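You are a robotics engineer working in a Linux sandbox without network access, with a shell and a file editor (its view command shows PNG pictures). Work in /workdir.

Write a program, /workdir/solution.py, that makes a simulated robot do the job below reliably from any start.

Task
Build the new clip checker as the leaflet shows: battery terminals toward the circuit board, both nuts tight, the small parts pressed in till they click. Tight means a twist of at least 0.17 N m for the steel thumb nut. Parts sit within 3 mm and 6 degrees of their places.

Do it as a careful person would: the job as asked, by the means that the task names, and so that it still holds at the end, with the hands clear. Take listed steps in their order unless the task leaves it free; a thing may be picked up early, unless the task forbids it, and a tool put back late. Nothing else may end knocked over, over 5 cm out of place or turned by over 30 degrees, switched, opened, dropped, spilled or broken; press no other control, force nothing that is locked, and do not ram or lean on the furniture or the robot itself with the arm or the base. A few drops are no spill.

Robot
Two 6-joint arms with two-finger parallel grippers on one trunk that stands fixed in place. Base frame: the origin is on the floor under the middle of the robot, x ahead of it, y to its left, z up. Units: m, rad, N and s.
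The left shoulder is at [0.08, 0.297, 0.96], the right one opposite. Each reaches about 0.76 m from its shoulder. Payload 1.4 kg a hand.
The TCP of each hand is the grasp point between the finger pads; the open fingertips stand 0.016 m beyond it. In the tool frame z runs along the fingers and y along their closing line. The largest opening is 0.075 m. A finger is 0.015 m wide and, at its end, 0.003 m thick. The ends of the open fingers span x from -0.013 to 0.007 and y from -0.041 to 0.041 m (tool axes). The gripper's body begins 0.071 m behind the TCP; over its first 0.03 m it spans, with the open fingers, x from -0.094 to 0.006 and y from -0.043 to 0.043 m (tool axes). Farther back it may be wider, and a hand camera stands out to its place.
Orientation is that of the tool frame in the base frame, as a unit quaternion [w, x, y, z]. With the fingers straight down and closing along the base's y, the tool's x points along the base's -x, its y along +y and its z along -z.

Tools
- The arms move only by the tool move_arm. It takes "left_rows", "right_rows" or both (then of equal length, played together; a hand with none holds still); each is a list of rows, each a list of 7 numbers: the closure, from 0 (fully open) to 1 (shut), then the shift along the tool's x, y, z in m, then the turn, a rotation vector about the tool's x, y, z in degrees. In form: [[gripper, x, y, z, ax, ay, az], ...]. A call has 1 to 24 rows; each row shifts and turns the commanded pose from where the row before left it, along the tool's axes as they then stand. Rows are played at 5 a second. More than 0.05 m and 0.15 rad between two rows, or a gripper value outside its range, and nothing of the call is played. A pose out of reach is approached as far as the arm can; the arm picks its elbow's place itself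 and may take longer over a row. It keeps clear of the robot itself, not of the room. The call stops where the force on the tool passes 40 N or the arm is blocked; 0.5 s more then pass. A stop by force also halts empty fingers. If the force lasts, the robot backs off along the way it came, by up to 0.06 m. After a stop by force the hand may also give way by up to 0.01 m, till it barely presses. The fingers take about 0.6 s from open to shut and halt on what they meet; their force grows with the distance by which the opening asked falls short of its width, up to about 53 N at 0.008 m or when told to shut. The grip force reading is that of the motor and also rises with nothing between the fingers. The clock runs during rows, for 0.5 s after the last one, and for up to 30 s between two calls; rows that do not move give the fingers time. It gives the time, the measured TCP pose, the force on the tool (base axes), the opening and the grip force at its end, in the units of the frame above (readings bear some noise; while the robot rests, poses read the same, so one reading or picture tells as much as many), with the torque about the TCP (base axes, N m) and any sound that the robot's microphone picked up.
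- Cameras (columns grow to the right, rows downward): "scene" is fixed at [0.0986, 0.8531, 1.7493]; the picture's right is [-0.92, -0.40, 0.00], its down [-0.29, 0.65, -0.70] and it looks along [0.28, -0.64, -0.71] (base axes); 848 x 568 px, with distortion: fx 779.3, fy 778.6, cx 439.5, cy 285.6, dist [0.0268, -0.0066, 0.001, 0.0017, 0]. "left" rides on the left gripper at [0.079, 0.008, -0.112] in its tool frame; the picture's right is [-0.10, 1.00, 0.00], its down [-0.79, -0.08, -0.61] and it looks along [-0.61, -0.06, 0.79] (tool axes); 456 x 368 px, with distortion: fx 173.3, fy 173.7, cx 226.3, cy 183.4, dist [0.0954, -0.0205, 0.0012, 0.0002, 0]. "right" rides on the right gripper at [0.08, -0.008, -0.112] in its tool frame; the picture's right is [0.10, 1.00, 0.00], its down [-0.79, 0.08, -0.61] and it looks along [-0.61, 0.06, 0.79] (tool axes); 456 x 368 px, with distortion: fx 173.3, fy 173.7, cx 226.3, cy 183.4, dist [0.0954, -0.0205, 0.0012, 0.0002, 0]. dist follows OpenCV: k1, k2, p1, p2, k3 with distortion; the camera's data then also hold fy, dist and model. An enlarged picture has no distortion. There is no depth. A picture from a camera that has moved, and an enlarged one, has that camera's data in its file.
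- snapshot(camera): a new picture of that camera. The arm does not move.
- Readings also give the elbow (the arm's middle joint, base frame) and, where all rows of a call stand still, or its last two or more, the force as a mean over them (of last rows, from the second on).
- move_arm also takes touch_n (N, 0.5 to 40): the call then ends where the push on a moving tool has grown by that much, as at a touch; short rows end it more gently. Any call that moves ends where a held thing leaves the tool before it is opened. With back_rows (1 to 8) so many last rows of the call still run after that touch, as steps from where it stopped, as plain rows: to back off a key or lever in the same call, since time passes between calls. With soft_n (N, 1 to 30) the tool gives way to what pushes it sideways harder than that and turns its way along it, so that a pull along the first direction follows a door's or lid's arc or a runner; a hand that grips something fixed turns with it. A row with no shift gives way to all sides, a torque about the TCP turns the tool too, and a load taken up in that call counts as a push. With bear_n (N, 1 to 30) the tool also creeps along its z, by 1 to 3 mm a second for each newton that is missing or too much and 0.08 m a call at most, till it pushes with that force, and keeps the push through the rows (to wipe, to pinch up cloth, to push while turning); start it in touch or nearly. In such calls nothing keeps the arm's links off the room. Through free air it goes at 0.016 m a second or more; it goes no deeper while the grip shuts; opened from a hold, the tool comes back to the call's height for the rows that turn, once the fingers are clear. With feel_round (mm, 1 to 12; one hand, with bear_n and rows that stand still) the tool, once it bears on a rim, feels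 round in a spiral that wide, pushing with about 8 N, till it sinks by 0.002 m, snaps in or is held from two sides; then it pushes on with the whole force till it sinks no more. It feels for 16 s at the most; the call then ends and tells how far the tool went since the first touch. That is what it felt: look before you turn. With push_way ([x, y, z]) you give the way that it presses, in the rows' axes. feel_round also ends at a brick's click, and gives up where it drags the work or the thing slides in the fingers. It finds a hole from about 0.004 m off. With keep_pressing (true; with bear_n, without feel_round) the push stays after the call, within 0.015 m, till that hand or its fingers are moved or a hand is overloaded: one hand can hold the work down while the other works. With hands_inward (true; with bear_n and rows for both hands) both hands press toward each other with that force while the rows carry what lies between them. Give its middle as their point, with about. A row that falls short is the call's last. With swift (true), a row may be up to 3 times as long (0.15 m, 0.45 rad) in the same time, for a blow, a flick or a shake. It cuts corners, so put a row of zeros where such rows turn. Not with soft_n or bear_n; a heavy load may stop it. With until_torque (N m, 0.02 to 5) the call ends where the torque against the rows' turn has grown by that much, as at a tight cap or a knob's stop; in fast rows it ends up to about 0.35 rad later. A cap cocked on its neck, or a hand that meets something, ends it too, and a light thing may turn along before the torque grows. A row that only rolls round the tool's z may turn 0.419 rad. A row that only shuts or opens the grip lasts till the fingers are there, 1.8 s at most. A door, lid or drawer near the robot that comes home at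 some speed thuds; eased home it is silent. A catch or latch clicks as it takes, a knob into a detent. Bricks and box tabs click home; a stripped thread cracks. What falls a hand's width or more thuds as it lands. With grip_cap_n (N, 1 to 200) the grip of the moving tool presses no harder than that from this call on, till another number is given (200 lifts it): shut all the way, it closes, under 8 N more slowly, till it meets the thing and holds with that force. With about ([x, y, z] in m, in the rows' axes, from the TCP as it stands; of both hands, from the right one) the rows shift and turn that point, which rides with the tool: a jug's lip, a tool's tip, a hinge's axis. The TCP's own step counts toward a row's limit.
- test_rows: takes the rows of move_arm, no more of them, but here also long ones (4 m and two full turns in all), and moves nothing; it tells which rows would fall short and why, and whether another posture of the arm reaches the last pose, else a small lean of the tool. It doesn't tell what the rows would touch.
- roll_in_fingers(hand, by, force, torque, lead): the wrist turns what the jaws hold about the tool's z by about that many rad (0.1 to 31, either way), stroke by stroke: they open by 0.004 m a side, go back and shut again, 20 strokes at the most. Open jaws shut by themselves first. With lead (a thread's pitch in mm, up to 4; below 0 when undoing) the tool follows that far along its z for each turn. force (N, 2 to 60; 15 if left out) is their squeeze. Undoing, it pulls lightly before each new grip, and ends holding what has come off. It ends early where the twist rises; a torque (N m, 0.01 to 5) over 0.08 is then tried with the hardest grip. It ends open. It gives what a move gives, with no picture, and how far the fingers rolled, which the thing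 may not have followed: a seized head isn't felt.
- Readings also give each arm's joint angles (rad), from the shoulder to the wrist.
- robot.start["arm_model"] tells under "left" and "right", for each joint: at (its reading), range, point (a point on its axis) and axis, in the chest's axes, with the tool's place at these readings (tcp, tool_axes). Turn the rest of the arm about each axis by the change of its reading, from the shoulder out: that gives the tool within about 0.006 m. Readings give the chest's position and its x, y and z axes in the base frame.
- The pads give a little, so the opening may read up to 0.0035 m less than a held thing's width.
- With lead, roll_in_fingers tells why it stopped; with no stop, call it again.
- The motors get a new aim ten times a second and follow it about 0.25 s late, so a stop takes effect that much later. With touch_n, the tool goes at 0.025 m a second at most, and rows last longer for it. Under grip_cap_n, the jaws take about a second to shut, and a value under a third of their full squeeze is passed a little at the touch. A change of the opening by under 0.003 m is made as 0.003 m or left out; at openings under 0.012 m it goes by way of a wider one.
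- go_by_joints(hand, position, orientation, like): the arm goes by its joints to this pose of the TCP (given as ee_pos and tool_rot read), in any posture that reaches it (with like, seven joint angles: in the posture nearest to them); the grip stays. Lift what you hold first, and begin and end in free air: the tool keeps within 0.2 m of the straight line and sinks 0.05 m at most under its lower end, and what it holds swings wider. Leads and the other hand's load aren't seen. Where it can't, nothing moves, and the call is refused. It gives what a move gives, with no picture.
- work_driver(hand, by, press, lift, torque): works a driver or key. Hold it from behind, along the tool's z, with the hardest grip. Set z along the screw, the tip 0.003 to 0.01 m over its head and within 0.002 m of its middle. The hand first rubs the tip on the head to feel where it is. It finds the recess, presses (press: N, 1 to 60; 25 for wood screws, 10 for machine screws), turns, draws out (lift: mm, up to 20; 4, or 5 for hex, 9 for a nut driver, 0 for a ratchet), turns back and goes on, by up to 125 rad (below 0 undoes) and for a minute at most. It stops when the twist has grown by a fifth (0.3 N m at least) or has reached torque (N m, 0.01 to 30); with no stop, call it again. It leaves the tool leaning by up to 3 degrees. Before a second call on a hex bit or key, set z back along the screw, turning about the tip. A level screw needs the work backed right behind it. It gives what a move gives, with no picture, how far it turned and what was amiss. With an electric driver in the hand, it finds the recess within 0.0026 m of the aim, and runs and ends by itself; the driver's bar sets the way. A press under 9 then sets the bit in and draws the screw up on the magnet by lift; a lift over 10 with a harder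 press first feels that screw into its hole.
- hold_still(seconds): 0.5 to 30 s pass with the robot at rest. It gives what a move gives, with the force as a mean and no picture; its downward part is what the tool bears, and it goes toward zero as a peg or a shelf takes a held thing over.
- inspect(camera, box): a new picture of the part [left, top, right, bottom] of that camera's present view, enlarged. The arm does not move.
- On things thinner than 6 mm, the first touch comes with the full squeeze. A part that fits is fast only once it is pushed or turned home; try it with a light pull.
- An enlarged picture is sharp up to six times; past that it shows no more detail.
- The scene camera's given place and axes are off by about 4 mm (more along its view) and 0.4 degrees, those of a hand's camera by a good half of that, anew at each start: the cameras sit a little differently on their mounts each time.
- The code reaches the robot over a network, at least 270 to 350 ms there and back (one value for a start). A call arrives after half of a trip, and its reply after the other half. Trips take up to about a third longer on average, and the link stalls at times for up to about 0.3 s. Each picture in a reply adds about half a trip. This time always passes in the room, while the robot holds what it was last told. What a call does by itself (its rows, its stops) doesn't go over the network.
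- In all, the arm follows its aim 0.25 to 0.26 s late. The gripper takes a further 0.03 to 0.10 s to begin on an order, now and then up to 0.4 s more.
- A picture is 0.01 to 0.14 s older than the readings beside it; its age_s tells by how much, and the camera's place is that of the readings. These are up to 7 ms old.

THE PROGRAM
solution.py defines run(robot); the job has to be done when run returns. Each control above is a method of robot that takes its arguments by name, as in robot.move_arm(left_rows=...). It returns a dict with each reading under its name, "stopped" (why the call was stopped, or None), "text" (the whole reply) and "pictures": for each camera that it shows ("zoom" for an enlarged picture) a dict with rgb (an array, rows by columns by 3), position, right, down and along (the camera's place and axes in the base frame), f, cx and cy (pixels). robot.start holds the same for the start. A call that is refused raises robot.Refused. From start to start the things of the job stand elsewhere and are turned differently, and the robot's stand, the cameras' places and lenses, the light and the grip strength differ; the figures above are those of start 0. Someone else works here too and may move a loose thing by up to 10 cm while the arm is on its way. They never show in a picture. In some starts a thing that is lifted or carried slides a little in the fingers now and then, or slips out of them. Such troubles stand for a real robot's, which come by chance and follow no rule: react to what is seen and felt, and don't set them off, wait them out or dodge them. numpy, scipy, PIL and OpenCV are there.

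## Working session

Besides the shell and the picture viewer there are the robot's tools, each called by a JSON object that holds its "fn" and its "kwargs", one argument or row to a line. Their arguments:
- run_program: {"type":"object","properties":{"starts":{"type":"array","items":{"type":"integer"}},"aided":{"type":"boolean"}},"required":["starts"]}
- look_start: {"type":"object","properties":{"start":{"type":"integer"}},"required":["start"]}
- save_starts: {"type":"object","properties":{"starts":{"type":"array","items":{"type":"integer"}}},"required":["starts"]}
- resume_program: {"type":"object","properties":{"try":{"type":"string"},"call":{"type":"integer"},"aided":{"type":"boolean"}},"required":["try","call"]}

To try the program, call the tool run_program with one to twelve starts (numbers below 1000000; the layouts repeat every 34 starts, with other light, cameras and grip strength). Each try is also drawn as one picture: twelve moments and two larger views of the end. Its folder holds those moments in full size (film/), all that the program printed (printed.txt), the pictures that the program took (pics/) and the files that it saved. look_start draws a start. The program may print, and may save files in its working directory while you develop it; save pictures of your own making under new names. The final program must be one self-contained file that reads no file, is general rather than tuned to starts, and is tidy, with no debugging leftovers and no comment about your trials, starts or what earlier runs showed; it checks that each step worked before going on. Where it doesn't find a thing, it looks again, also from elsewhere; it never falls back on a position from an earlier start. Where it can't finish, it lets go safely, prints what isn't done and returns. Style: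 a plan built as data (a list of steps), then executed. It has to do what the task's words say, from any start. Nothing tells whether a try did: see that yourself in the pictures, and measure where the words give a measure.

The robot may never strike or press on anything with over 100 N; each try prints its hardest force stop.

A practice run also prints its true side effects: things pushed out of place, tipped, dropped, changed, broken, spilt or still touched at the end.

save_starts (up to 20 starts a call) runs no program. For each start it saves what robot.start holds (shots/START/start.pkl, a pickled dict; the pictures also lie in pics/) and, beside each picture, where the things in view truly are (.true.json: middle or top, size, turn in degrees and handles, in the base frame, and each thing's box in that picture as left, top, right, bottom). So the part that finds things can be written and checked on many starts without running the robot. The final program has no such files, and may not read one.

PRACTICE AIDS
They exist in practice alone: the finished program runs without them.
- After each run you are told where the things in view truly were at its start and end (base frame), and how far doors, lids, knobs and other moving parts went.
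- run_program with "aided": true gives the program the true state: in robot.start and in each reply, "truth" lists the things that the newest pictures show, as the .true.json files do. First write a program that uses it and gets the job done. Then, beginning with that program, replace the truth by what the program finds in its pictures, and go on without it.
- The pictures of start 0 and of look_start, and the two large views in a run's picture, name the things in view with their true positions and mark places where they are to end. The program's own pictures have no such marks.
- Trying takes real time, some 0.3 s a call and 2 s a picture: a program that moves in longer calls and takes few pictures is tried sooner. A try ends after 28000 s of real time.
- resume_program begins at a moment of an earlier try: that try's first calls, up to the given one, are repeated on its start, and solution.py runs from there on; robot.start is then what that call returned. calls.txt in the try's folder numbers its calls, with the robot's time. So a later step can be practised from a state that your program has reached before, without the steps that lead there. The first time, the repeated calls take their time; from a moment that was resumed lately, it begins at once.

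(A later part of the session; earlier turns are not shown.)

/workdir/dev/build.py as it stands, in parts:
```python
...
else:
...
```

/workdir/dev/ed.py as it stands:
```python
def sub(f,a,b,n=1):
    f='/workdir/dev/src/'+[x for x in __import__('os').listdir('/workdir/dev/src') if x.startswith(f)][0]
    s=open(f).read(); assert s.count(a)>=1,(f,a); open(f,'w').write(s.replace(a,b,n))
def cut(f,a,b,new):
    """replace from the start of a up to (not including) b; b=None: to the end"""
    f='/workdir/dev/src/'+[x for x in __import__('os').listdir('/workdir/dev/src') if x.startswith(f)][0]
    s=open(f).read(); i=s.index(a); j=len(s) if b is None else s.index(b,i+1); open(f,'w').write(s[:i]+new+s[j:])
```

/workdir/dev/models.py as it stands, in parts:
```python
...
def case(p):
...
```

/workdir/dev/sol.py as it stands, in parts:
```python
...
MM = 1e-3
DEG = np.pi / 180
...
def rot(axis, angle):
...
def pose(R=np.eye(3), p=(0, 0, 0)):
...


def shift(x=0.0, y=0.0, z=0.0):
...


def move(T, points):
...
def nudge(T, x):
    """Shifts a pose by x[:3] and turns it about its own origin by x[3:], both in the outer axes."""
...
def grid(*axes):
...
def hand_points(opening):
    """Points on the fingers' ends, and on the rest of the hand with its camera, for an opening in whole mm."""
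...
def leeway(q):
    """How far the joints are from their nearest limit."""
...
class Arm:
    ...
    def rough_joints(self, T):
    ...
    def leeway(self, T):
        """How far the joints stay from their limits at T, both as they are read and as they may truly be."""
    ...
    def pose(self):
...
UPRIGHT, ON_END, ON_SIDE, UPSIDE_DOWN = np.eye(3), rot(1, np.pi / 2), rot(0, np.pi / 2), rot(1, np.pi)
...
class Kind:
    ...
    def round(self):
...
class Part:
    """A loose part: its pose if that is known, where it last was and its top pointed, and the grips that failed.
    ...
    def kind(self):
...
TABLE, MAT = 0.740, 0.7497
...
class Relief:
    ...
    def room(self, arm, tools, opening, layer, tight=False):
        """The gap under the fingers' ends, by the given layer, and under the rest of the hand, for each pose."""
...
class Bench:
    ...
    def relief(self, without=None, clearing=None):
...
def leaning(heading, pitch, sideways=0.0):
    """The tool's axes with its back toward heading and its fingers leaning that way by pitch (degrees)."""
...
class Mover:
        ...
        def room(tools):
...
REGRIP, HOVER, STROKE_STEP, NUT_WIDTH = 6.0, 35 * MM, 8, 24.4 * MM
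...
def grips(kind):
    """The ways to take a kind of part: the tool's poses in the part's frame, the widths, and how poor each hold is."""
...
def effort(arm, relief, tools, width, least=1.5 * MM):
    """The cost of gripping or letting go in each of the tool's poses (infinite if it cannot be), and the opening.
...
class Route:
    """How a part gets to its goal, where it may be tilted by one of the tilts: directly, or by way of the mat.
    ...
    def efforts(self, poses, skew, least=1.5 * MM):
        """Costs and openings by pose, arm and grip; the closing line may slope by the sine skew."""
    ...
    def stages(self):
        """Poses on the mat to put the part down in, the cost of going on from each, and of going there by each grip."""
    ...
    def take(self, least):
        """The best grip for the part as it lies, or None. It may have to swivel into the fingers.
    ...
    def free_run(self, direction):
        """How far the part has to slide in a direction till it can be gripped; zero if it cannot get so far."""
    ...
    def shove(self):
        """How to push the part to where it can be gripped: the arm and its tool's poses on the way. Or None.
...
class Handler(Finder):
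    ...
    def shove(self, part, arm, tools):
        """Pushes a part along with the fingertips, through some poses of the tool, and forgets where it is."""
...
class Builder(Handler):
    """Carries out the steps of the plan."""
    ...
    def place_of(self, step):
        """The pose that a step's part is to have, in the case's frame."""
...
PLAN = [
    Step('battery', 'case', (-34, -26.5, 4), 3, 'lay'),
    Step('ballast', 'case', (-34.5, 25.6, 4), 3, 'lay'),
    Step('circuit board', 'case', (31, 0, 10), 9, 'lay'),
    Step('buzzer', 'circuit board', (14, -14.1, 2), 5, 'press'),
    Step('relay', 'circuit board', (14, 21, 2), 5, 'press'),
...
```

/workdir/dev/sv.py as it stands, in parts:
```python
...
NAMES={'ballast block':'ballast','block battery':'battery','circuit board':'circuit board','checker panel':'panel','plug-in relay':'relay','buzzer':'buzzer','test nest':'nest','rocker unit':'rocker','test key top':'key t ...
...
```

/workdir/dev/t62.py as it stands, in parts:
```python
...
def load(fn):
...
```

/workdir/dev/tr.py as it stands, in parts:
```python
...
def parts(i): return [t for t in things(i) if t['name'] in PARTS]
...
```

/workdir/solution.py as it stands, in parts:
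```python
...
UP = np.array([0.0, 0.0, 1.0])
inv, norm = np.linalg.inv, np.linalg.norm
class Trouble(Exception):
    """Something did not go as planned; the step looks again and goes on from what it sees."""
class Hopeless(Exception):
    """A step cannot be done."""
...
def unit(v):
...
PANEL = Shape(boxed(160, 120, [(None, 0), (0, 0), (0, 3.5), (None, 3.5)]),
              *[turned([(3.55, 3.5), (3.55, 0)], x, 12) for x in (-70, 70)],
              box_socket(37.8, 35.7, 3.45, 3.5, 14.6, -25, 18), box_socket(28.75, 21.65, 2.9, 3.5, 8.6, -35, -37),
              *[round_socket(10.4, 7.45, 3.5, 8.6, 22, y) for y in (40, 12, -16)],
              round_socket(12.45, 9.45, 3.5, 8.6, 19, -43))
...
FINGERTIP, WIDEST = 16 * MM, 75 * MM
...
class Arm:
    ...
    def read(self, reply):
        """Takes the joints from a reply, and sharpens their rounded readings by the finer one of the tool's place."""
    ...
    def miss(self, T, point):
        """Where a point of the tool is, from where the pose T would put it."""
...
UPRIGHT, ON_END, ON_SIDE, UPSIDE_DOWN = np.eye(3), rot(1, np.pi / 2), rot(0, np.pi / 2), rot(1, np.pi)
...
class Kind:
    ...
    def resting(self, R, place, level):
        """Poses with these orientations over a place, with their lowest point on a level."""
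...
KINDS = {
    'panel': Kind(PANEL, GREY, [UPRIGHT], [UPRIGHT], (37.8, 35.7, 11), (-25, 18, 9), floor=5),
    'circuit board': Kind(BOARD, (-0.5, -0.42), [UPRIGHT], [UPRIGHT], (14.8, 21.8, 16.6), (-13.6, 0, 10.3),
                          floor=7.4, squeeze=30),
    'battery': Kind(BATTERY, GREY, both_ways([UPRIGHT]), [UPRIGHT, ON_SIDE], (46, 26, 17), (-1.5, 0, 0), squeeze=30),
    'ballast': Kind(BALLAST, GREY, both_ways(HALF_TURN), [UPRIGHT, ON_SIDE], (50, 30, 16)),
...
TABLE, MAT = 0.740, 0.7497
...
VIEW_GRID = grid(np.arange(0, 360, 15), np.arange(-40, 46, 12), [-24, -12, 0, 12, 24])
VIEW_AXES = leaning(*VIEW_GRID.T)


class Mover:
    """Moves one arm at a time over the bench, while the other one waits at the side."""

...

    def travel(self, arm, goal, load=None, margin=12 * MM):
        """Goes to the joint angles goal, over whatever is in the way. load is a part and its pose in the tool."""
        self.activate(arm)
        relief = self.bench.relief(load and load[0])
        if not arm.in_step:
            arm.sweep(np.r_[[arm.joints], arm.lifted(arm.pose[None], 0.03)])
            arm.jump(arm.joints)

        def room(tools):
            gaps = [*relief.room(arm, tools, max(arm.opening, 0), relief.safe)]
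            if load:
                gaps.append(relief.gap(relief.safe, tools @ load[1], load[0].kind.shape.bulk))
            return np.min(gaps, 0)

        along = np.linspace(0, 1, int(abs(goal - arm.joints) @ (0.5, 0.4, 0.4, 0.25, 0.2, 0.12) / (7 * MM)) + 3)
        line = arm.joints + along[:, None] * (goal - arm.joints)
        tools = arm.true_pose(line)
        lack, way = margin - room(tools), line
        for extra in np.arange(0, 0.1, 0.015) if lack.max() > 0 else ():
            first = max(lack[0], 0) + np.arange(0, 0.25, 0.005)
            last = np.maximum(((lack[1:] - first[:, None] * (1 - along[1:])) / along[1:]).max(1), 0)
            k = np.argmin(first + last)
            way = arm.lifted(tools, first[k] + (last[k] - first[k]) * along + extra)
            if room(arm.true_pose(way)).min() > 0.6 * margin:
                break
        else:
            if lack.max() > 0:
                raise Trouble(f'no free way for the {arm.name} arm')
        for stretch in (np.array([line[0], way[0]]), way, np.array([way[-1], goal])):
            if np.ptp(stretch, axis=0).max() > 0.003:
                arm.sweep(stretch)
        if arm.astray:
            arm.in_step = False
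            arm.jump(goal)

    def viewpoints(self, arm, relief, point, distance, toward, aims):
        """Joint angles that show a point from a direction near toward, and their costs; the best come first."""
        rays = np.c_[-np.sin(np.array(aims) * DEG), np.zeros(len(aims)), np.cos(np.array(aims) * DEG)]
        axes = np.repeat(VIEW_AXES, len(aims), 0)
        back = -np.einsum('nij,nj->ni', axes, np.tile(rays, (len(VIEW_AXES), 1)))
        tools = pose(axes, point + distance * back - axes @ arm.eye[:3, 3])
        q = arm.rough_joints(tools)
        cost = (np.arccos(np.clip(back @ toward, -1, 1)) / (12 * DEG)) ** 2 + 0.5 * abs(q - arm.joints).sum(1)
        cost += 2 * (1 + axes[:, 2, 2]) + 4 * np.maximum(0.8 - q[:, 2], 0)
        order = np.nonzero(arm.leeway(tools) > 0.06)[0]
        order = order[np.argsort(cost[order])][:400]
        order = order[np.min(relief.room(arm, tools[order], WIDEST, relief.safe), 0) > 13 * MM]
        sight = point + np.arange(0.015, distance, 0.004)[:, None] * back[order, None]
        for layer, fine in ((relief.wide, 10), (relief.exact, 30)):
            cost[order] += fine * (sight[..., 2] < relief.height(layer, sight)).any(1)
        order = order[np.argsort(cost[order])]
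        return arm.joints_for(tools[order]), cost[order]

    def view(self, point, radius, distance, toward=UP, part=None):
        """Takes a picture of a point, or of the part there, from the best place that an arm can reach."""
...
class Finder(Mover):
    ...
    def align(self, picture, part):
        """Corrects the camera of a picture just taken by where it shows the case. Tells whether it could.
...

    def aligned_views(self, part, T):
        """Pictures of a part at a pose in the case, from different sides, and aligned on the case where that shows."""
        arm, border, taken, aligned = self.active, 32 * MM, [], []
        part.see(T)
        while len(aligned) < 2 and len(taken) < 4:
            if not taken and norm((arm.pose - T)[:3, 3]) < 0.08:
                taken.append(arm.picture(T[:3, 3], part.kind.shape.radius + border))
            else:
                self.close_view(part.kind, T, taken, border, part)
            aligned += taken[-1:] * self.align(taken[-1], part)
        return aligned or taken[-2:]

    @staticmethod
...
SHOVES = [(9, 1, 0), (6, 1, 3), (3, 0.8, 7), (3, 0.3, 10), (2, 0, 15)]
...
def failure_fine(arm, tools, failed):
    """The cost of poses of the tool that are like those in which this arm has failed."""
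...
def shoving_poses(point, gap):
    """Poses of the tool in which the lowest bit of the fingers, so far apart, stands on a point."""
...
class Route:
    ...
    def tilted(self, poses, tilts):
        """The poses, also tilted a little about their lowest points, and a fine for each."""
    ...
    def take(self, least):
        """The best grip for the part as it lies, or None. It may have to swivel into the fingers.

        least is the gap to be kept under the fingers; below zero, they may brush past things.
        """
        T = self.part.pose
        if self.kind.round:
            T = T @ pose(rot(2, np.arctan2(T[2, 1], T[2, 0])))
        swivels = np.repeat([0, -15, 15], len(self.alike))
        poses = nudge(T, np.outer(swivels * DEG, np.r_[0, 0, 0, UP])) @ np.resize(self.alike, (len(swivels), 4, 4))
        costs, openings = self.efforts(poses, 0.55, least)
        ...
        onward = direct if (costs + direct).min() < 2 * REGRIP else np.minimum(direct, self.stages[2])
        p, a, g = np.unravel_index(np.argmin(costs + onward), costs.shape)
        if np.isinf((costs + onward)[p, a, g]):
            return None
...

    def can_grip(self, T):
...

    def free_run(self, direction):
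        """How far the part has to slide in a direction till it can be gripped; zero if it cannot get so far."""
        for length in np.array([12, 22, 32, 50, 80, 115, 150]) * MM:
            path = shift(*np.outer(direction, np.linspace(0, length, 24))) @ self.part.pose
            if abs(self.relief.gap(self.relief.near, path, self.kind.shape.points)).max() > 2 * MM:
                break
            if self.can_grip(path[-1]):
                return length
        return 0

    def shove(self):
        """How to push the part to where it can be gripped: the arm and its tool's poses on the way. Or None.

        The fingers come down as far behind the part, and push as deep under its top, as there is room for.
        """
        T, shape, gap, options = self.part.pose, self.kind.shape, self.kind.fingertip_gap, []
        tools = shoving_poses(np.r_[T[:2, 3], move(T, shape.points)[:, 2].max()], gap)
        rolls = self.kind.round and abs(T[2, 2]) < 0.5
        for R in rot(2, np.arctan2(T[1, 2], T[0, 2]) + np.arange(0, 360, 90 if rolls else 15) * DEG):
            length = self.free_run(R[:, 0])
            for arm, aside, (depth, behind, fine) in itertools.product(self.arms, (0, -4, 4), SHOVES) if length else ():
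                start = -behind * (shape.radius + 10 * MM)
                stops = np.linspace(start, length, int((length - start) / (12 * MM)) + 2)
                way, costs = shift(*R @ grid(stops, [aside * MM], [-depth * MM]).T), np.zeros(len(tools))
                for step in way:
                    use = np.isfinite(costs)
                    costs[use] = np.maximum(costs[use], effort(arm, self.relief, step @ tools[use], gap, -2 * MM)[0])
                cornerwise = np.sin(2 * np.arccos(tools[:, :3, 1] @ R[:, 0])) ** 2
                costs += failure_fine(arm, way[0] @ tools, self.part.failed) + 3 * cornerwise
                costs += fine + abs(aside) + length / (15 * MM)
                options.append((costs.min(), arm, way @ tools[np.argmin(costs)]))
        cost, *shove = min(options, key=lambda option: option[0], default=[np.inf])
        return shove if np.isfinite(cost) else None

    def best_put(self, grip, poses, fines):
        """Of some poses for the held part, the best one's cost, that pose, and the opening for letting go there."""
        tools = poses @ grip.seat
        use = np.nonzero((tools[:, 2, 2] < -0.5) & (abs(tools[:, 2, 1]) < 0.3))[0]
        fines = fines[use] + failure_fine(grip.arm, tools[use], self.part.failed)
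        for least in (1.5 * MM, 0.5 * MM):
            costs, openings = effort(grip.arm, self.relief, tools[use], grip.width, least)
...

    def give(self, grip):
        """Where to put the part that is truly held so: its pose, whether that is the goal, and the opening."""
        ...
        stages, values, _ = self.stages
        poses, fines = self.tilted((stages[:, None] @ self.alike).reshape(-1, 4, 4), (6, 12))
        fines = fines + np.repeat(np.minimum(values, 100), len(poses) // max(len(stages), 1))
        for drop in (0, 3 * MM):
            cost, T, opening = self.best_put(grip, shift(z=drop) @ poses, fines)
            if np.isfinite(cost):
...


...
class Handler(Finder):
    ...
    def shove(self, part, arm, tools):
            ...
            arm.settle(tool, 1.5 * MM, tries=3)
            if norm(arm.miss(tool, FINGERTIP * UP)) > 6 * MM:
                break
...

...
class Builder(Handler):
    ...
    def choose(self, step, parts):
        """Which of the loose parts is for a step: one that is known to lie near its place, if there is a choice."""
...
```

View /workdir/dev/w.png

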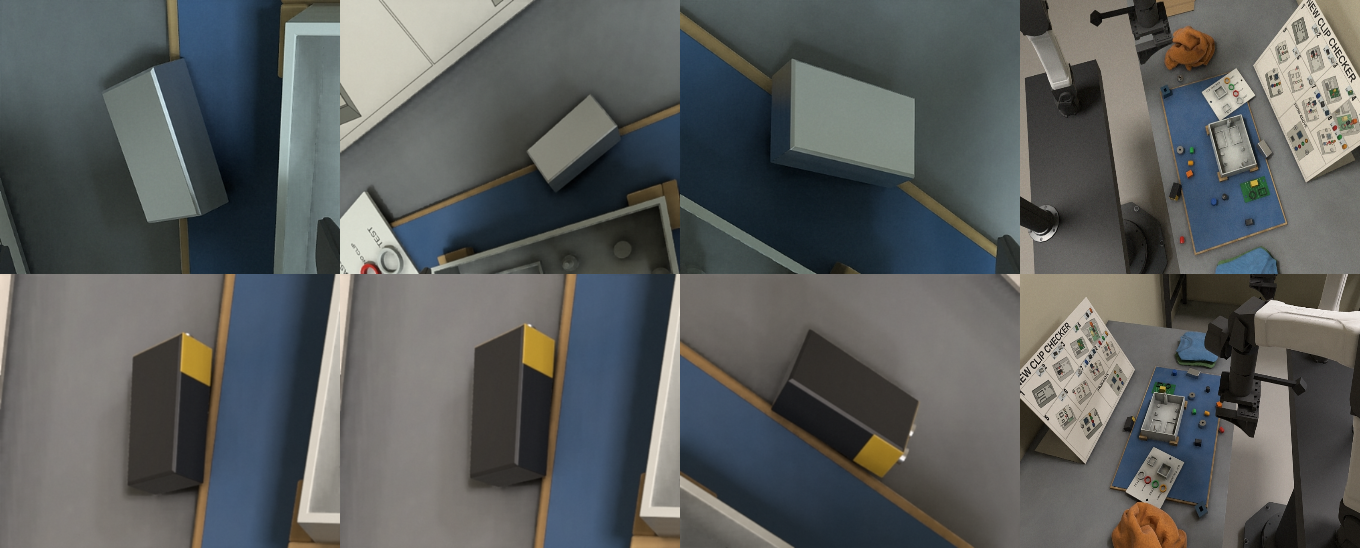

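```bash
cd /workdir/dev; cat > t91.py <<'E'
from t62 import *
def scene(st):
    b,arms=load('/workdir/dry/5.pkl')
    for a in arms: a.faults=a.faults*0
    name,cxy,p,yaw,tilt={30:('ballast',(0.557,0.08),(0.666,0.045,0.757),-69,22),31:('battery',(0.607,-0.02),(0.73,0.016,0.752),-86,22),26:('red lens',(0.457,0.03),(0.556,-0.034,0.757),-33,90)}[st]
    b.case=pose(rot(2,-np.pi/2),(*cxy,MAT)); R=rot(1,tilt*DEG)@rot(2,yaw*DEG) if tilt<80 else rot(2,yaw*DEG)@ON_END
    part=Part(name,pose(R,p)); b.parts=[part]
    step=[s for s in PLAN if s.part==name][0]; F=Builder.__new__(Builder); F.bench=b; F.arms=arms; b.seats['panel']=F.place_of(PLAN[5])
    return b,arms,part,b.case@F.place_of(step)
if __name__=='__main__':
  for st in (30,31):
    b,arms,part,goal=scene(st); r=Route(arms,b,part,goal,(4,8),0); rel=r.relief; T=part.pose
    print(st,'lowest',move(T,part.kind.shape.points)[:,2].min(),'gap',rel.gap(rel.near,T,part.kind.shape.points),[r.take(l*MM) is not None for l in (1.5,0,-3)],'runs',[round(r.free_run(R[:,0])*1e3) for R in rot(2,np.arange(0,360,30)*DEG)])
    seats,widths,flaws=grips(part.kind)
    for sw in (0,-15,15,-30,30):
        tools=((nudge(T,np.r_[0,0,0,0,0,sw*DEG])@r.alike)[:,None]@seats).reshape(-1,4,4); w=np.tile(widths,len(r.alike)); fl=np.tile(flaws,len(r.alike))
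        ok=(tools[:,2,2]<-0.1)&(abs(tools[:,2,1])<0.6); tools,w,fl=tools[ok],w[ok],fl[ok]
        for arm in arms:
            le=arm.leeway(tools); k0=le>-0.02; t,ww0,f0,le=tools[k0],w[k0],fl[k0],le[k0]
            if not len(t): continue
            lh=arm.leeway(shift(z=HOVER)@t); lean=np.arccos(-t[:,2,2])/DEG; ends,rest=np.zeros((2,len(t)))
            for ww in np.unique(ww0): ends[ww0==ww],rest[ww0==ww]=rel.room(arm,t[ww0==ww],ww+6*MM,rel.exact,True)
            for lo in range(20,85,13):
                k=(lean>=lo)&(lean<lo+13)&(ends>-0.002)&(rest>-0.012)
                if k.any(): j=np.nonzero(k)[0][np.argmax(np.minimum(rest[k],0.004)-f0[k]*1e-4)]; print('  sw',sw,arm.name,'lean',lean[j].round(),'n',k.sum(),'w',ww0[j],'flaw',f0[j].round(1),'lee',le[j].round(2),lh[j].round(2),'ends',(ends[j]*1e3).round(1),'rest',(rest[j]*1e3).round(1),'camup',t[j,2,0].round(1),arm.rough_joints(t[j]).round(2))
    # anything that a fingertip can touch
    top=np.r_[T[:2,3],move(T,part.kind.shape.points)[:,2].max()]
    axes=leaning(*grid(np.arange(0,360,10),np.arange(-80,81,4),np.arange(-50,51,10)).T)
    for gap in (0.012,0.045):
      ends=move(pose(axes),hand_points(round(gap/MM))[0]); lowest=ends[...,2:].min(1); low=ends[...,2:]<lowest[:,None]+6*MM; tools=pose(axes,top-np.c_[(ends[...,:2]*low).sum(1)/low.sum(1),lowest])
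      for d in (3,9,14):
        for arm in arms:
            c=effort(arm,rel,shift(z=-d*MM)@tools,gap,-2*MM)[0]; k=np.isfinite(c)
            if k.any(): j=np.argmin(c); print('  touch gap',gap,'depth',d,arm.name,k.sum(),c[j].round(1),'lean',(np.arccos(-tools[k,2,2])/DEG).min().round(),(np.arccos(-tools[j,2,2])/DEG).round(),'camup',tools[j,2,0].round(1))
E
timeout 200 python3 t91.py
```

```text
30 lowest 0.7413676513995169 gap -0.0018348037797277783 [False, False, False] runs [0, 0, 0, 115, 0, 0, 0, 0, 0, 32, 32, 0]
  sw -15 left lean 50.0 n 12 w 0.05 flaw 1.9 lee 0.32 0.27 ends 3.7 rest 3.0 camup -0.8 [0.52 1.34 0.69 0.39 2.1  0.34]
  sw -15 right lean 50.0 n 6 w 0.05 flaw 1.9 lee -0.02 -0.02 ends 3.7 rest 3.0 camup -0.8 [0.57 1.46 0.45 0.39 1.85 0.42]
  sw 15 right lean 50.0 n 14 w 0.05 flaw 1.9 lee -0.02 -0.02 ends 11.7 rest -0.8 camup -0.8 [0.47 1.46 0.46 0.37 1.38 0.01]
  sw -30 left lean 42.0 n 11 w 0.05 flaw 1.9 lee -0.02 -0.02 ends 4.6 rest 4.1 camup -0.7 [0.47 1.39 0.51 0.56 1.86 0.13]
  sw -30 left lean 50.0 n 13 w 0.05 flaw 3.2 lee 0.54 0.51 ends 6.4 rest -4.5 camup -0.8 [0.48 1.23 0.91 0.18 1.88 0.1 ]
  touch gap 0.012 depth 3 left 471 1.7 lean 30.0 48.0 camup -0.7
  touch gap 0.012 depth 3 right 200 3.6 lean 41.0 56.0 camup -0.8
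  touch gap 0.012 depth 9 left 319 1.7 lean 30.0 48.0 camup -0.7
  touch gap 0.012 depth 9 right 95 4.4 lean 41.0 53.0 camup -0.8
  touch gap 0.012 depth 14 left 211 2.0 lean 30.0 44.0 camup -0.7
  touch gap 0.012 depth 14 right 29 5.4 lean 41.0 53.0 camup -0.8
  touch gap 0.045 depth 3 left 470 1.7 lean 32.0 48.0 camup -0.7
  touch gap 0.045 depth 3 right 158 3.6 lean 46.0 56.0 camup -0.8
  touch gap 0.045 depth 9 left 310 2.1 lean 34.0 44.0 camup -0.7
  touch gap 0.045 depth 9 right 65 4.5 lean 46.0 53.0 camup -0.8
  touch gap 0.045 depth 14 left 194 2.2 lean 40.0 45.0 camup -0.7
  touch gap 0.045 depth 14 right 13 5.5 lean 44.0 53.0 camup -0.8
31 lowest 0.7390389442759023 gap -0.001580299631800286 [False, False, False] runs [0, 0, 0, 150, 0, 0, 0, 0, 0, 150, 0, 0]
```

```bash
cd /workdir/dev; cat > t92.py <<'E'
from t91 import *
b,arms,part,goal=scene(30); r=Route(arms,b,part,goal,(4,8),0); T=part.pose
for sw in (0,-10,-15,-20,-25,-30,15,30):
    poses=nudge(T,np.r_[0,0,0,0,0,sw*DEG])@r.alike
    for skew in (0.55,0.7):
      for least in (1.5,0):
        c=r.efforts(poses,skew,least*MM)[0]; k=np.isfinite(c)
        if k.any(): print(sw,skew,least,k.sum(),c[k].min().round(1),'finish',np.isfinite(c+r.finish).sum(),'staged',np.isfinite(c+r.stages[2]).sum())
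s=r.shove(); print('shove',s and (s[0].name,r.cost,(s[1][-1]-s[1][0])[:3,3]))
b,arms,part,goal=scene(31); rel=b.relief(part); T=part.pose
axes=leaning(*grid(np.arange(0,360,5),np.arange(10,62,2),np.arange(-50,51,5)).T); gap=0.012
ends=move(pose(axes),hand_points(round(gap/MM))[0]); lowest=ends[...,2:].min(1); low=ends[...,2:]<lowest[:,None]+6*MM; off=np.c_[(ends[...,:2]*low).sum(1)/low.sum(1),lowest]
for x,y in ((0,0),(-10,0),(-17,0),(-17,-6),(-17,6)):
    p=move(T,np.array([x,y,8.5])*MM); tools=pose(axes,p-off); arm=arms[0]; le=arm.leeway(tools); k=le>0.015
    c=effort(arm,rel,tools[k],gap,-2*MM)[0]; e,rs=rel.room(arm,tools[k],gap,rel.exact,True)
    print(x,y,p.round(3),k.sum(),np.isfinite(c).sum(),'best rest',k.any() and rs.max().round(4))
E
timeout 250 python3 t92.py
```

```text
-15 0.55 0 1 7.3 finish 0 staged 0
-15 0.7 0 1 7.3 finish 0 staged 0
shove ('left', np.float64(6.035680788033167), array([ 0.  , -0.07,  0.  ]))
0 0 [0.73 0.02 0.76] 285 0 best rest -0.0055
-10 0 [0.73 0.03 0.76] 462 0 best rest -0.0012
-17 0 [0.73 0.03 0.76] 609 10 best rest 0.0095
-17 -6 [0.73 0.03 0.76] 949 77 best rest 0.017
-17 6 [0.74 0.03 0.76] 363 0 best rest -0.0032
```

```bash
cd /workdir/dev; cat > e91.py <<'E'
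from ed import *
import glob
f=glob.glob('src/h_*')[0]; s=open(f).read()
a=s.index('    def free_run(self, direction):'); b=s.index('    def best_put(self')
s=s[:a]+'''    def free_run(self, direction):
        """How far the part has to slide in a direction till it can be gripped; zero if it cannot get so far."""
        for length in np.array([12, 22, 32, 50, 80, 115, 150, 190]) * MM:
            path = shift(*np.outer(direction, np.linspace(0, length, 24))) @ self.part.pose
            gaps = self.relief.gap(self.relief.near, path, self.kind.shape.points)
            if gaps.min() < min(gaps[0], 0) - 2.5 * MM or gaps.max() > max(gaps[0], 0) + 2.5 * MM:
                break
            if self.can_grip(path[-1]):
                return length
        return 0

    def pushes(self, R, length):
        """Ways to push the part along R's x: the fingertips' start from the middle of its top, their run, a fine.

        The fingers come down as far behind the part, and push as deep under its top, as there is room for.
        """
        for aside, (depth, behind, fine) in itertools.product((0, -4, 4), SHOVES):
            back = behind * (self.kind.shape.radius + 10 * MM)
            yield R @ (-back, aside * MM, -depth * MM), back + length, fine + abs(aside)

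    def drags(self, R, length):
        """Likewise, ways to drag a flat part some way by pressing on its top, harder after each failure."""
        T, shape = self.part.pose, self.kind.shape
        normal = T[:3, :3] @ np.sign(T[2, :3]) * 0 if False else T[:3, :3] @ (T[2, :3] * (abs(T[2, :3]) > 0.75))
        if self.kind.round or not normal.any():
            return
        normal, points = unit(normal), shape.points @ T[:3, :3].T
        extent, depth = (points @ R).max(0), min(4 + len(self.part.failed), 8) * MM
        for ahead, aside in grid([0, 0.35, 0.7], [0, -0.35, 0.35]):
            spot = R @ (extent * (ahead, aside, 0))
            spot[2] = ((points @ normal).max() - spot @ normal) / normal[2] - extent[2] - depth
            yield spot, min(length, 45 * MM), 3 * abs(aside)

    def shove(self):
        """How to push or else drag the part toward where it can be gripped: the arm and its tool's poses. Or None."""
        T, shape, gap = self.part.pose, self.kind.shape, self.kind.fingertip_gap
        tools = shoving_poses(np.r_[T[:2, 3], move(T, shape.points)[:, 2].max()], gap)
        if self.kind.round and abs(T[2, 2]) < 0.5:
            turns = rot(2, np.arctan2(T[1, 2], T[0, 2]) + np.arange(0, 360, 90) * DEG)
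        else:
            turns = self.bench.case[:3, :3] @ rot(2, np.arange(0, 360, 15) * DEG)
        runs = [(R, length) for R in turns for length in [self.free_run(R[:, 0])] if length]
        for ways in (self.pushes, self.drags):
            options = []
            for (R, length), arm in itertools.product(runs, self.arms):
                cornerwise = np.sin(2 * np.arccos(tools[:, :3, 1] @ R[:, 0])) ** 2
                for start, run, fine in ways(R, length):
                    way = shift(*(start + np.linspace(0, run, int(run / (12 * MM)) + 2)[:, None] * R[:, 0]).T)
                    costs = np.zeros(len(tools))
                    for step in way:
                        use = np.isfinite(costs)
                        costs[use] = np.maximum(costs[use], effort(arm, self.relief, step @ tools[use], gap, -2 * MM)[0])
                    costs += failure_fine(arm, way[0] @ tools, self.part.failed) + 3 * cornerwise
                    options.append((costs.min() + fine + length / (15 * MM), arm, way @ tools[np.argmin(costs)]))
            cost, *shove = min(options, key=lambda option: option[0], default=[np.inf])
            self.cost = cost  # dev
            if np.isfinite(cost):
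                return shove

'''.replace("T[:3, :3] @ np.sign(T[2, :3]) * 0 if False else ","").replace("costs[use] = np.maximum(costs[use], effort(arm, self.relief, step @ tools[use], gap, -2 * MM)[0])","more = effort(arm, self.relief, step @ tools[use], gap, -2 * MM)[0]\n                        costs[use] = np.maximum(costs[use], more)")+s[b:]
open(f,'w').write(s)
# any grip will do as a last resort
sub('h_','''        least is the gap to be kept under the fingers; below zero, they may brush past things.
''','''        least is the gap to be kept under the fingers; below zero, they may brush past things, and even a grip
        will do by which the part can only be put down tilted.
''')
sub('h_','''        p, a, g = np.unravel_index(np.argmin(costs + onward), costs.shape)
''','''        if least < 0 and np.isinf(costs + onward).all():
            onward = np.broadcast_to(self.flaws, onward.shape)
        p, a, g = np.unravel_index(np.argmin(costs + onward), costs.shape)
''')
sub('h_','''        poses, fines = self.tilted((stages[:, None] @ self.alike).reshape(-1, 4, 4), (6, 12))
        fines = fines + np.repeat(np.minimum(values, 100), len(poses) // max(len(stages), 1))
        for drop in (0, 3 * MM):
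''','''        for tilts, drop in (((6, 12), 0), ((6, 12), 3 * MM), ((20, 28), 0)):
            poses, fines = self.tilted((stages[:, None] @ self.alike).reshape(-1, 4, 4), tilts)
            fines = fines + np.repeat(np.minimum(values, 100), len(poses) // max(len(stages), 1))
''')
sub('i_','''            if norm(arm.miss(tool, FINGERTIP * UP)) > 6 * MM:''','''            if norm(arm.miss(tool, FINGERTIP * UP) * (1, 1, 0.6)) > 6.5 * MM:''')
# more room when travelling and looking
sub('f_','''    def travel(self, arm, goal, load=None, margin=12 * MM):''','''    def travel(self, arm, goal, load=None):''')
sub('f_','''        lack, way = margin - room(tools), line
        for extra in np.arange(0, 0.1, 0.015) if lack.max() > 0 else ():
            first = max(lack[0], 0) + np.arange(0, 0.25, 0.005)
''','''        gaps = room(tools)
        for margin, extra in grid(TRAVEL_MARGINS, np.arange(0, 0.1, 0.015)):
            lack, way = margin - gaps, line
            if lack.max() <= 0:
                break
            first = max(lack[0], 0) + np.arange(0, 0.25, 0.005)
''')
sub('f_','''            if lack.max() > 0:
                raise Trouble(f'no free way for the {arm.name} arm')
''','''            raise Trouble(f'no free way for the {arm.name} arm')
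''')
sub('f_','''VIEW_AXES = leaning(*VIEW_GRID.T)
''','''VIEW_AXES = leaning(*VIEW_GRID.T)

# The gap to be kept under a travelling hand, and the one that will do where the arm cannot lift it so high.
TRAVEL_MARGINS = (22 * MM, 12 * MM)
''')
sub('f_','relief.safe), 0) > 13 * MM]','relief.safe), 0) > 20 * MM]')
# the case has to be where it was
sub('g_','''    def aligned_views(self, part, T):''','''    def confirm_case(self, part):
        """Makes sure, from one side after the other, that the case still stands in its place."""
        for toward in unit(np.array([(0, 0, 1), (-1, 1, 2), (-1, -1, 2), (0, 1, 2), (0, -1, 2)])):
            with suppress(Trouble):
                if self.align(self.view(self.bench.case[:3, 3] + 0.02 * UP, 0.11, 0.26, toward, part), part):
                    return
        raise Hopeless('the case no longer stands in its place')

    def aligned_views(self, part, T):''')
sub('g_','''        return aligned or taken[-2:]
''','''        if not aligned and not any(other.name == 'panel' is part.name for other in [part]):
            self.confirm_case(part)
        return aligned or taken[-2:]
'''.replace("not any(other.name == 'panel' is part.name for other in [part])","part.kind.shape is not PANEL"))
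E
PYTHONPATH=. python3 e91.py; python3 build.py lib; cp solution_040.py ../solution.py; cat > t93.py <<'E'
from t62 import *
import json
def scene(st):
    b,arms=load('/workdir/dry/5.pkl')
    for a in arms: a.faults=a.faults*0
    things={}
    for f in glob.glob(f'/workdir/shots/{st}/pics/*.true.json'):
        d=json.load(open(f))
        for t in d if isinstance(d,list) else d['things']: things[t['name'],tuple(t['centre'])]=t
    cxy={30:(0.557,0.08),31:(0.607,-0.02),28:(0.407,0.03)}[st]; b.case=pose(rot(2,-np.pi/2),(*cxy,MAT)); b.parts=[]
    for t in things.values():
        if t['name'] in NAMES:
            k=KINDS[NAMES[t['name']]]; tilt=t.get('tilt',0); far=t['centre'][0]>cxy[0]+0.09
            R=rot(1,tilt*DEG)@rot(2,t['yaw']*DEG) if tilt<40 and far else rot(2,t['yaw']*DEG)@(ON_END if 60<tilt<120 else UPRIGHT)
            b.parts.append(Part(NAMES[t['name']],k.resting(R,t['centre'],TABLE if far or t['centre'][2]<0.752 else MAT)))
    F=Builder.__new__(Builder); F.bench=b; F.arms=arms
    return F,b,arms
if __name__=='__main__':
    st=int(sys.argv[1]); F,b,arms=scene(st); step=PLAN[{30:1,31:0}[st]]; part=F.choose(step,b.parts); goal=b.case@F.place_of(step); print(len(b.parts))
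    for k in range(7):
        t=time.time(); r=Route(arms,b,part,goal,(4,8),0); g=r.take(1.5*MM) or r.take(0)
        if g: print('take',g.arm.name,r.cost,part.pose[:3,3].round(3),r.give(g)[1]); break
        s=r.shove()
        if k==0:
            g=r.take(-1.5*MM) or r.take(-3*MM) or r.take(-4.5*MM)
            if g: T,fin,_=r.give(g); print(' last resort',g.arm.name,r.cost,fin,T[:3,3].round(3),np.arccos(abs(T[2,2]))/DEG)
        if not s: print('no shove',[round(r.free_run(R[:,0])*1e3) for R in rot(2,np.arange(0,360,15)*DEG)]); break
        e=move(s[1][0],hand_points(round(part.kind.fingertip_gap/MM))[0]); low=e[np.argsort(e[:,2])[:2]].mean(0)-part.pose[:3,3]; way=(s[1][-1]-s[1][0])[:3,3]
        print('shove',s[0].name,r.cost.round(1),'tip',(low*1e3).round(),'way',(way*1e3).round(),'lean',(np.arccos(-s[1][0,2,2])/DEG).round(),round(time.time()-t),'s',flush=True)
        lead=min(low@unit(way)+part.kind.shape.radius*0.85,0); part.pose=shift(*unit(way)*(norm(way)+lead))@part.pose
E
(timeout 170 python3 t93.py 30 > /tmp/a30.txt 2>&1 &); timeout 170 python3 t93.py 31; cat /tmp/a30.txt
```

```text
2393 lines
14
no shove [0, 0, 0, 0, 0, 0, 0, 0, 0, 0, 0, 0, 0, 0, 0, 0, 0, 0, 150, 0, 0, 0, 0, 0]
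14
 last resort left 13.229481704964126 False [0.44 0.24 0.76] 11.999999999999986
shove left 13.2 tip [-1. 32.  7.] way [  0. -72.   0.] lean 47.0 19 s
```

```bash
cd /workdir/dev; ls; cmp solution_040.py ../solution.py && echo same; diff -r src src_040 | head -300; cat /tmp/a30.txt | tail -20
```

```text
__pycache__
build.py
chk.py
cs.py
devtools.py
dv.py
e40.py
e41.py
e42.py
e43.py
e44.py
e70.py
e71.py
e72.py
e73.py
e74.py
e90.py
e91.py
ed.py
exp.py
fs.py
kin.py
leaflet.png
lg.sh
m1.py
m2.py
mkcache.py
mock.py
models.py
mosaic.py
p_a.png
p_b.png
p_c.png
p_d.png
rect.py
sheet.py
sheet0.png
sheet1.png
sheet2.png
sheet3.png
sheet4.png
sol.py
solution_040.py
src
src_032
src_033
src_035
src_036
src_037
src_038
src_039
src_040
sv.py
t1.py
t10.py
t11.py
t12.py
t13.py
t14.py
t15.py
t16.py
t17.py
t18.py
t19.py
t2.py
t20.py
t21.py
t22.py
t23.py
t24.py
t25.py
t26.py
t27.py
t28.py
t29.py
t3.py
t30.py
t31.py
t32.py
t33.py
t34.py
t35.py
t36.py
t37.py
t38.py
t39.py
t4.py
t40.py
t41.py
t42.py
t43.py
t5.py
t50.py
t51.py
t52.py
t53.py
t54.py
t55.py
t6.py
t60.py
t61.py
t62.py
t63.py
t64.py
t65.py
t7.py
t70.py
t71.py
t8.py
t80.py
t81.py
t82.py
t83.py
t84.py
t85.py
t86.py
t87.py
t88.py
t89.py
t9.py
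t90.py
t91.py
t92.py
t93.py
tr.py
unused.py
v.png
vis.py
w.png
x_build.py
x_feel.py
x_fric.py
x_lim.py
x_nut.py
x_probe.py
x_shove.py
x_survey.py
x_swing.py
same
diff -r src/f_moving.py src_040/f_moving.py
11,13d10
< # The gap to be kept under a travelling hand, and the one that will do where the arm cannot lift it so high.
< TRAVEL_MARGINS = (22 * MM, 12 * MM)
< 
33c30
<     def travel(self, arm, goal, load=None):
---
>     def travel(self, arm, goal, load=None, margin=12 * MM):
50,54c47,48
<         gaps = room(tools)
<         for margin, extra in grid(TRAVEL_MARGINS, np.arange(0, 0.1, 0.015)):
<             lack, way = margin - gaps, line
<             if lack.max() <= 0:
<                 break
---
>         lack, way = margin - room(tools), line
>         for extra in np.arange(0, 0.1, 0.015) if lack.max() > 0 else ():
62c56,57
<             raise Trouble(f'no free way for the {arm.name} arm')
---
>             if lack.max() > 0:
>                 raise Trouble(f'no free way for the {arm.name} arm')
81c76
<         order = order[np.min(relief.room(arm, tools[order], WIDEST, relief.safe), 0) > 20 * MM]
---
>         order = order[np.min(relief.room(arm, tools[order], WIDEST, relief.safe), 0) > 13 * MM]
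diff -r src/g_finding.py src_040/g_finding.py
306,313d305
<     def confirm_case(self, part):
<         """Makes sure, from one side after the other, that the case still stands in its place."""
<         for toward in unit(np.array([(0, 0, 1), (-1, 1, 2), (-1, -1, 2), (0, 1, 2), (0, -1, 2)])):
<             with suppress(Trouble):
<                 if self.align(self.view(self.bench.case[:3, 3] + 0.02 * UP, 0.11, 0.26, toward, part), part):
<                     return
<         raise Hopeless('the case no longer stands in its place')
< 
324,325d315
<         if not aligned and part.kind.shape is not PANEL:
<             self.confirm_case(part)
diff -r src/h_grips.py src_040/h_grips.py
219,220c219
<         least is the gap to be kept under the fingers; below zero, they may brush past things, and even a grip
<         will do by which the part can only be put down tilted.
---
>         least is the gap to be kept under the fingers; below zero, they may brush past things.
231,232d229
<         if least < 0 and np.isinf(costs + onward).all():
<             onward = np.broadcast_to(self.flaws, onward.shape)
247c244
<         for length in np.array([12, 22, 32, 50, 80, 115, 150, 190]) * MM:
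---
>         for length in np.array([12, 22, 32, 50, 80, 115, 150]) * MM:
249,250c246
<             gaps = self.relief.gap(self.relief.near, path, self.kind.shape.points)
<             if gaps.min() < min(gaps[0], 0) - 2.5 * MM or gaps.max() > max(gaps[0], 0) + 2.5 * MM:
---
>             if abs(self.relief.gap(self.relief.near, path, self.kind.shape.points)).max() > 2 * MM:
256,257c252,253
<     def pushes(self, R, length):
<         """Ways to push the part along R's x: the fingertips' start from the middle of its top, their run, a fine.
---
>     def shove(self):
>         """How to push the part to where it can be gripped: the arm and its tool's poses on the way. Or None.
261,280c257
<         for aside, (depth, behind, fine) in itertools.product((0, -4, 4), SHOVES):
<             back = behind * (self.kind.shape.radius + 10 * MM)
<             yield R @ (-back, aside * MM, -depth * MM), back + length, fine + abs(aside)
< 
<     def drags(self, R, length):
<         """Likewise, ways to drag a flat part some way by pressing on its top, harder after each failure."""
<         T, shape = self.part.pose, self.kind.shape
<         normal = T[:3, :3] @ (T[2, :3] * (abs(T[2, :3]) > 0.75))
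<         if self.kind.round or not normal.any():
<             return
<         normal, points = unit(normal), shape.points @ T[:3, :3].T
<         extent, depth = (points @ R).max(0), min(4 + len(self.part.failed), 8) * MM
<         for ahead, aside in grid([0, 0.35, 0.7], [0, -0.35, 0.35]):
<             spot = R @ (extent * (ahead, aside, 0))
<             spot[2] = ((points @ normal).max() - spot @ normal) / normal[2] - extent[2] - depth
<             yield spot, min(length, 45 * MM), 3 * abs(aside)
< 
<     def shove(self):
<         """How to push or else drag the part toward where it can be gripped: the arm and its tool's poses. Or None."""
<         T, shape, gap = self.part.pose, self.kind.shape, self.kind.fingertip_gap
---
>         T, shape, gap, options = self.part.pose, self.kind.shape, self.kind.fingertip_gap, []
282,289c259,268
<         if self.kind.round and abs(T[2, 2]) < 0.5:
<             turns = rot(2, np.arctan2(T[1, 2], T[0, 2]) + np.arange(0, 360, 90) * DEG)
<         else:
<             turns = self.bench.case[:3, :3] @ rot(2, np.arange(0, 360, 15) * DEG)
<         runs = [(R, length) for R in turns for length in [self.free_run(R[:, 0])] if length]
<         for ways in (self.pushes, self.drags):
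<             options = []
<             for (R, length), arm in itertools.product(runs, self.arms):
---
>         rolls = self.kind.round and abs(T[2, 2]) < 0.5
>         for R in rot(2, np.arctan2(T[1, 2], T[0, 2]) + np.arange(0, 360, 90 if rolls else 15) * DEG):
>             length = self.free_run(R[:, 0])
>             for arm, aside, (depth, behind, fine) in itertools.product(self.arms, (0, -4, 4), SHOVES) if length else ():
>                 start = -behind * (shape.radius + 10 * MM)
>                 stops = np.linspace(start, length, int((length - start) / (12 * MM)) + 2)
>                 way, costs = shift(*R @ grid(stops, [aside * MM], [-depth * MM]).T), np.zeros(len(tools))
>                 for step in way:
>                     use = np.isfinite(costs)
>                     costs[use] = np.maximum(costs[use], effort(arm, self.relief, step @ tools[use], gap, -2 * MM)[0])
291,303c270,275
<                 for start, run, fine in ways(R, length):
<                     way = shift(*(start + np.linspace(0, run, int(run / (12 * MM)) + 2)[:, None] * R[:, 0]).T)
<                     costs = np.zeros(len(tools))
<                     for step in way:
<                         use = np.isfinite(costs)
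<                         more = effort(arm, self.relief, step @ tools[use], gap, -2 * MM)[0]
<                         costs[use] = np.maximum(costs[use], more)
<                     costs += failure_fine(arm, way[0] @ tools, self.part.failed) + 3 * cornerwise
<                     options.append((costs.min() + fine + length / (15 * MM), arm, way @ tools[np.argmin(costs)]))
<             cost, *shove = min(options, key=lambda option: option[0], default=[np.inf])
<             self.cost = cost  # dev
<             if np.isfinite(cost):
<                 return shove
---
>                 costs += failure_fine(arm, way[0] @ tools, self.part.failed) + 3 * cornerwise
>                 costs += fine + abs(aside) + length / (15 * MM)
>                 options.append((costs.min(), arm, way @ tools[np.argmin(costs)]))
>         cost, *shove = min(options, key=lambda option: option[0], default=[np.inf])
>         self.cost = cost  # dev
>         return shove if np.isfinite(cost) else None
325,327c297,299
<         for tilts, drop in (((6, 12), 0), ((6, 12), 3 * MM), ((20, 28), 0)):
<             poses, fines = self.tilted((stages[:, None] @ self.alike).reshape(-1, 4, 4), tilts)
<             fines = fines + np.repeat(np.minimum(values, 100), len(poses) // max(len(stages), 1))
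---
>         poses, fines = self.tilted((stages[:, None] @ self.alike).reshape(-1, 4, 4), (6, 12))
>         fines = fines + np.repeat(np.minimum(values, 100), len(poses) // max(len(stages), 1))
>         for drop in (0, 3 * MM):
diff -r src/i_handling.py src_040/i_handling.py
99c99
<             if norm(arm.miss(tool, FINGERTIP * UP) * (1, 1, 0.6)) > 6.5 * MM:
---
>             if norm(arm.miss(tool, FINGERTIP * UP)) > 6 * MM:
14
 last resort left 13.229481704964126 False [0.44 0.24 0.76] 11.999999999999986
shove left 13.2 tip [-1. 32.  7.] way [  0. -72.   0.] lean 47.0 19 s
take right 26.217404430449168 [ 0.67 -0.02  0.76] False
```

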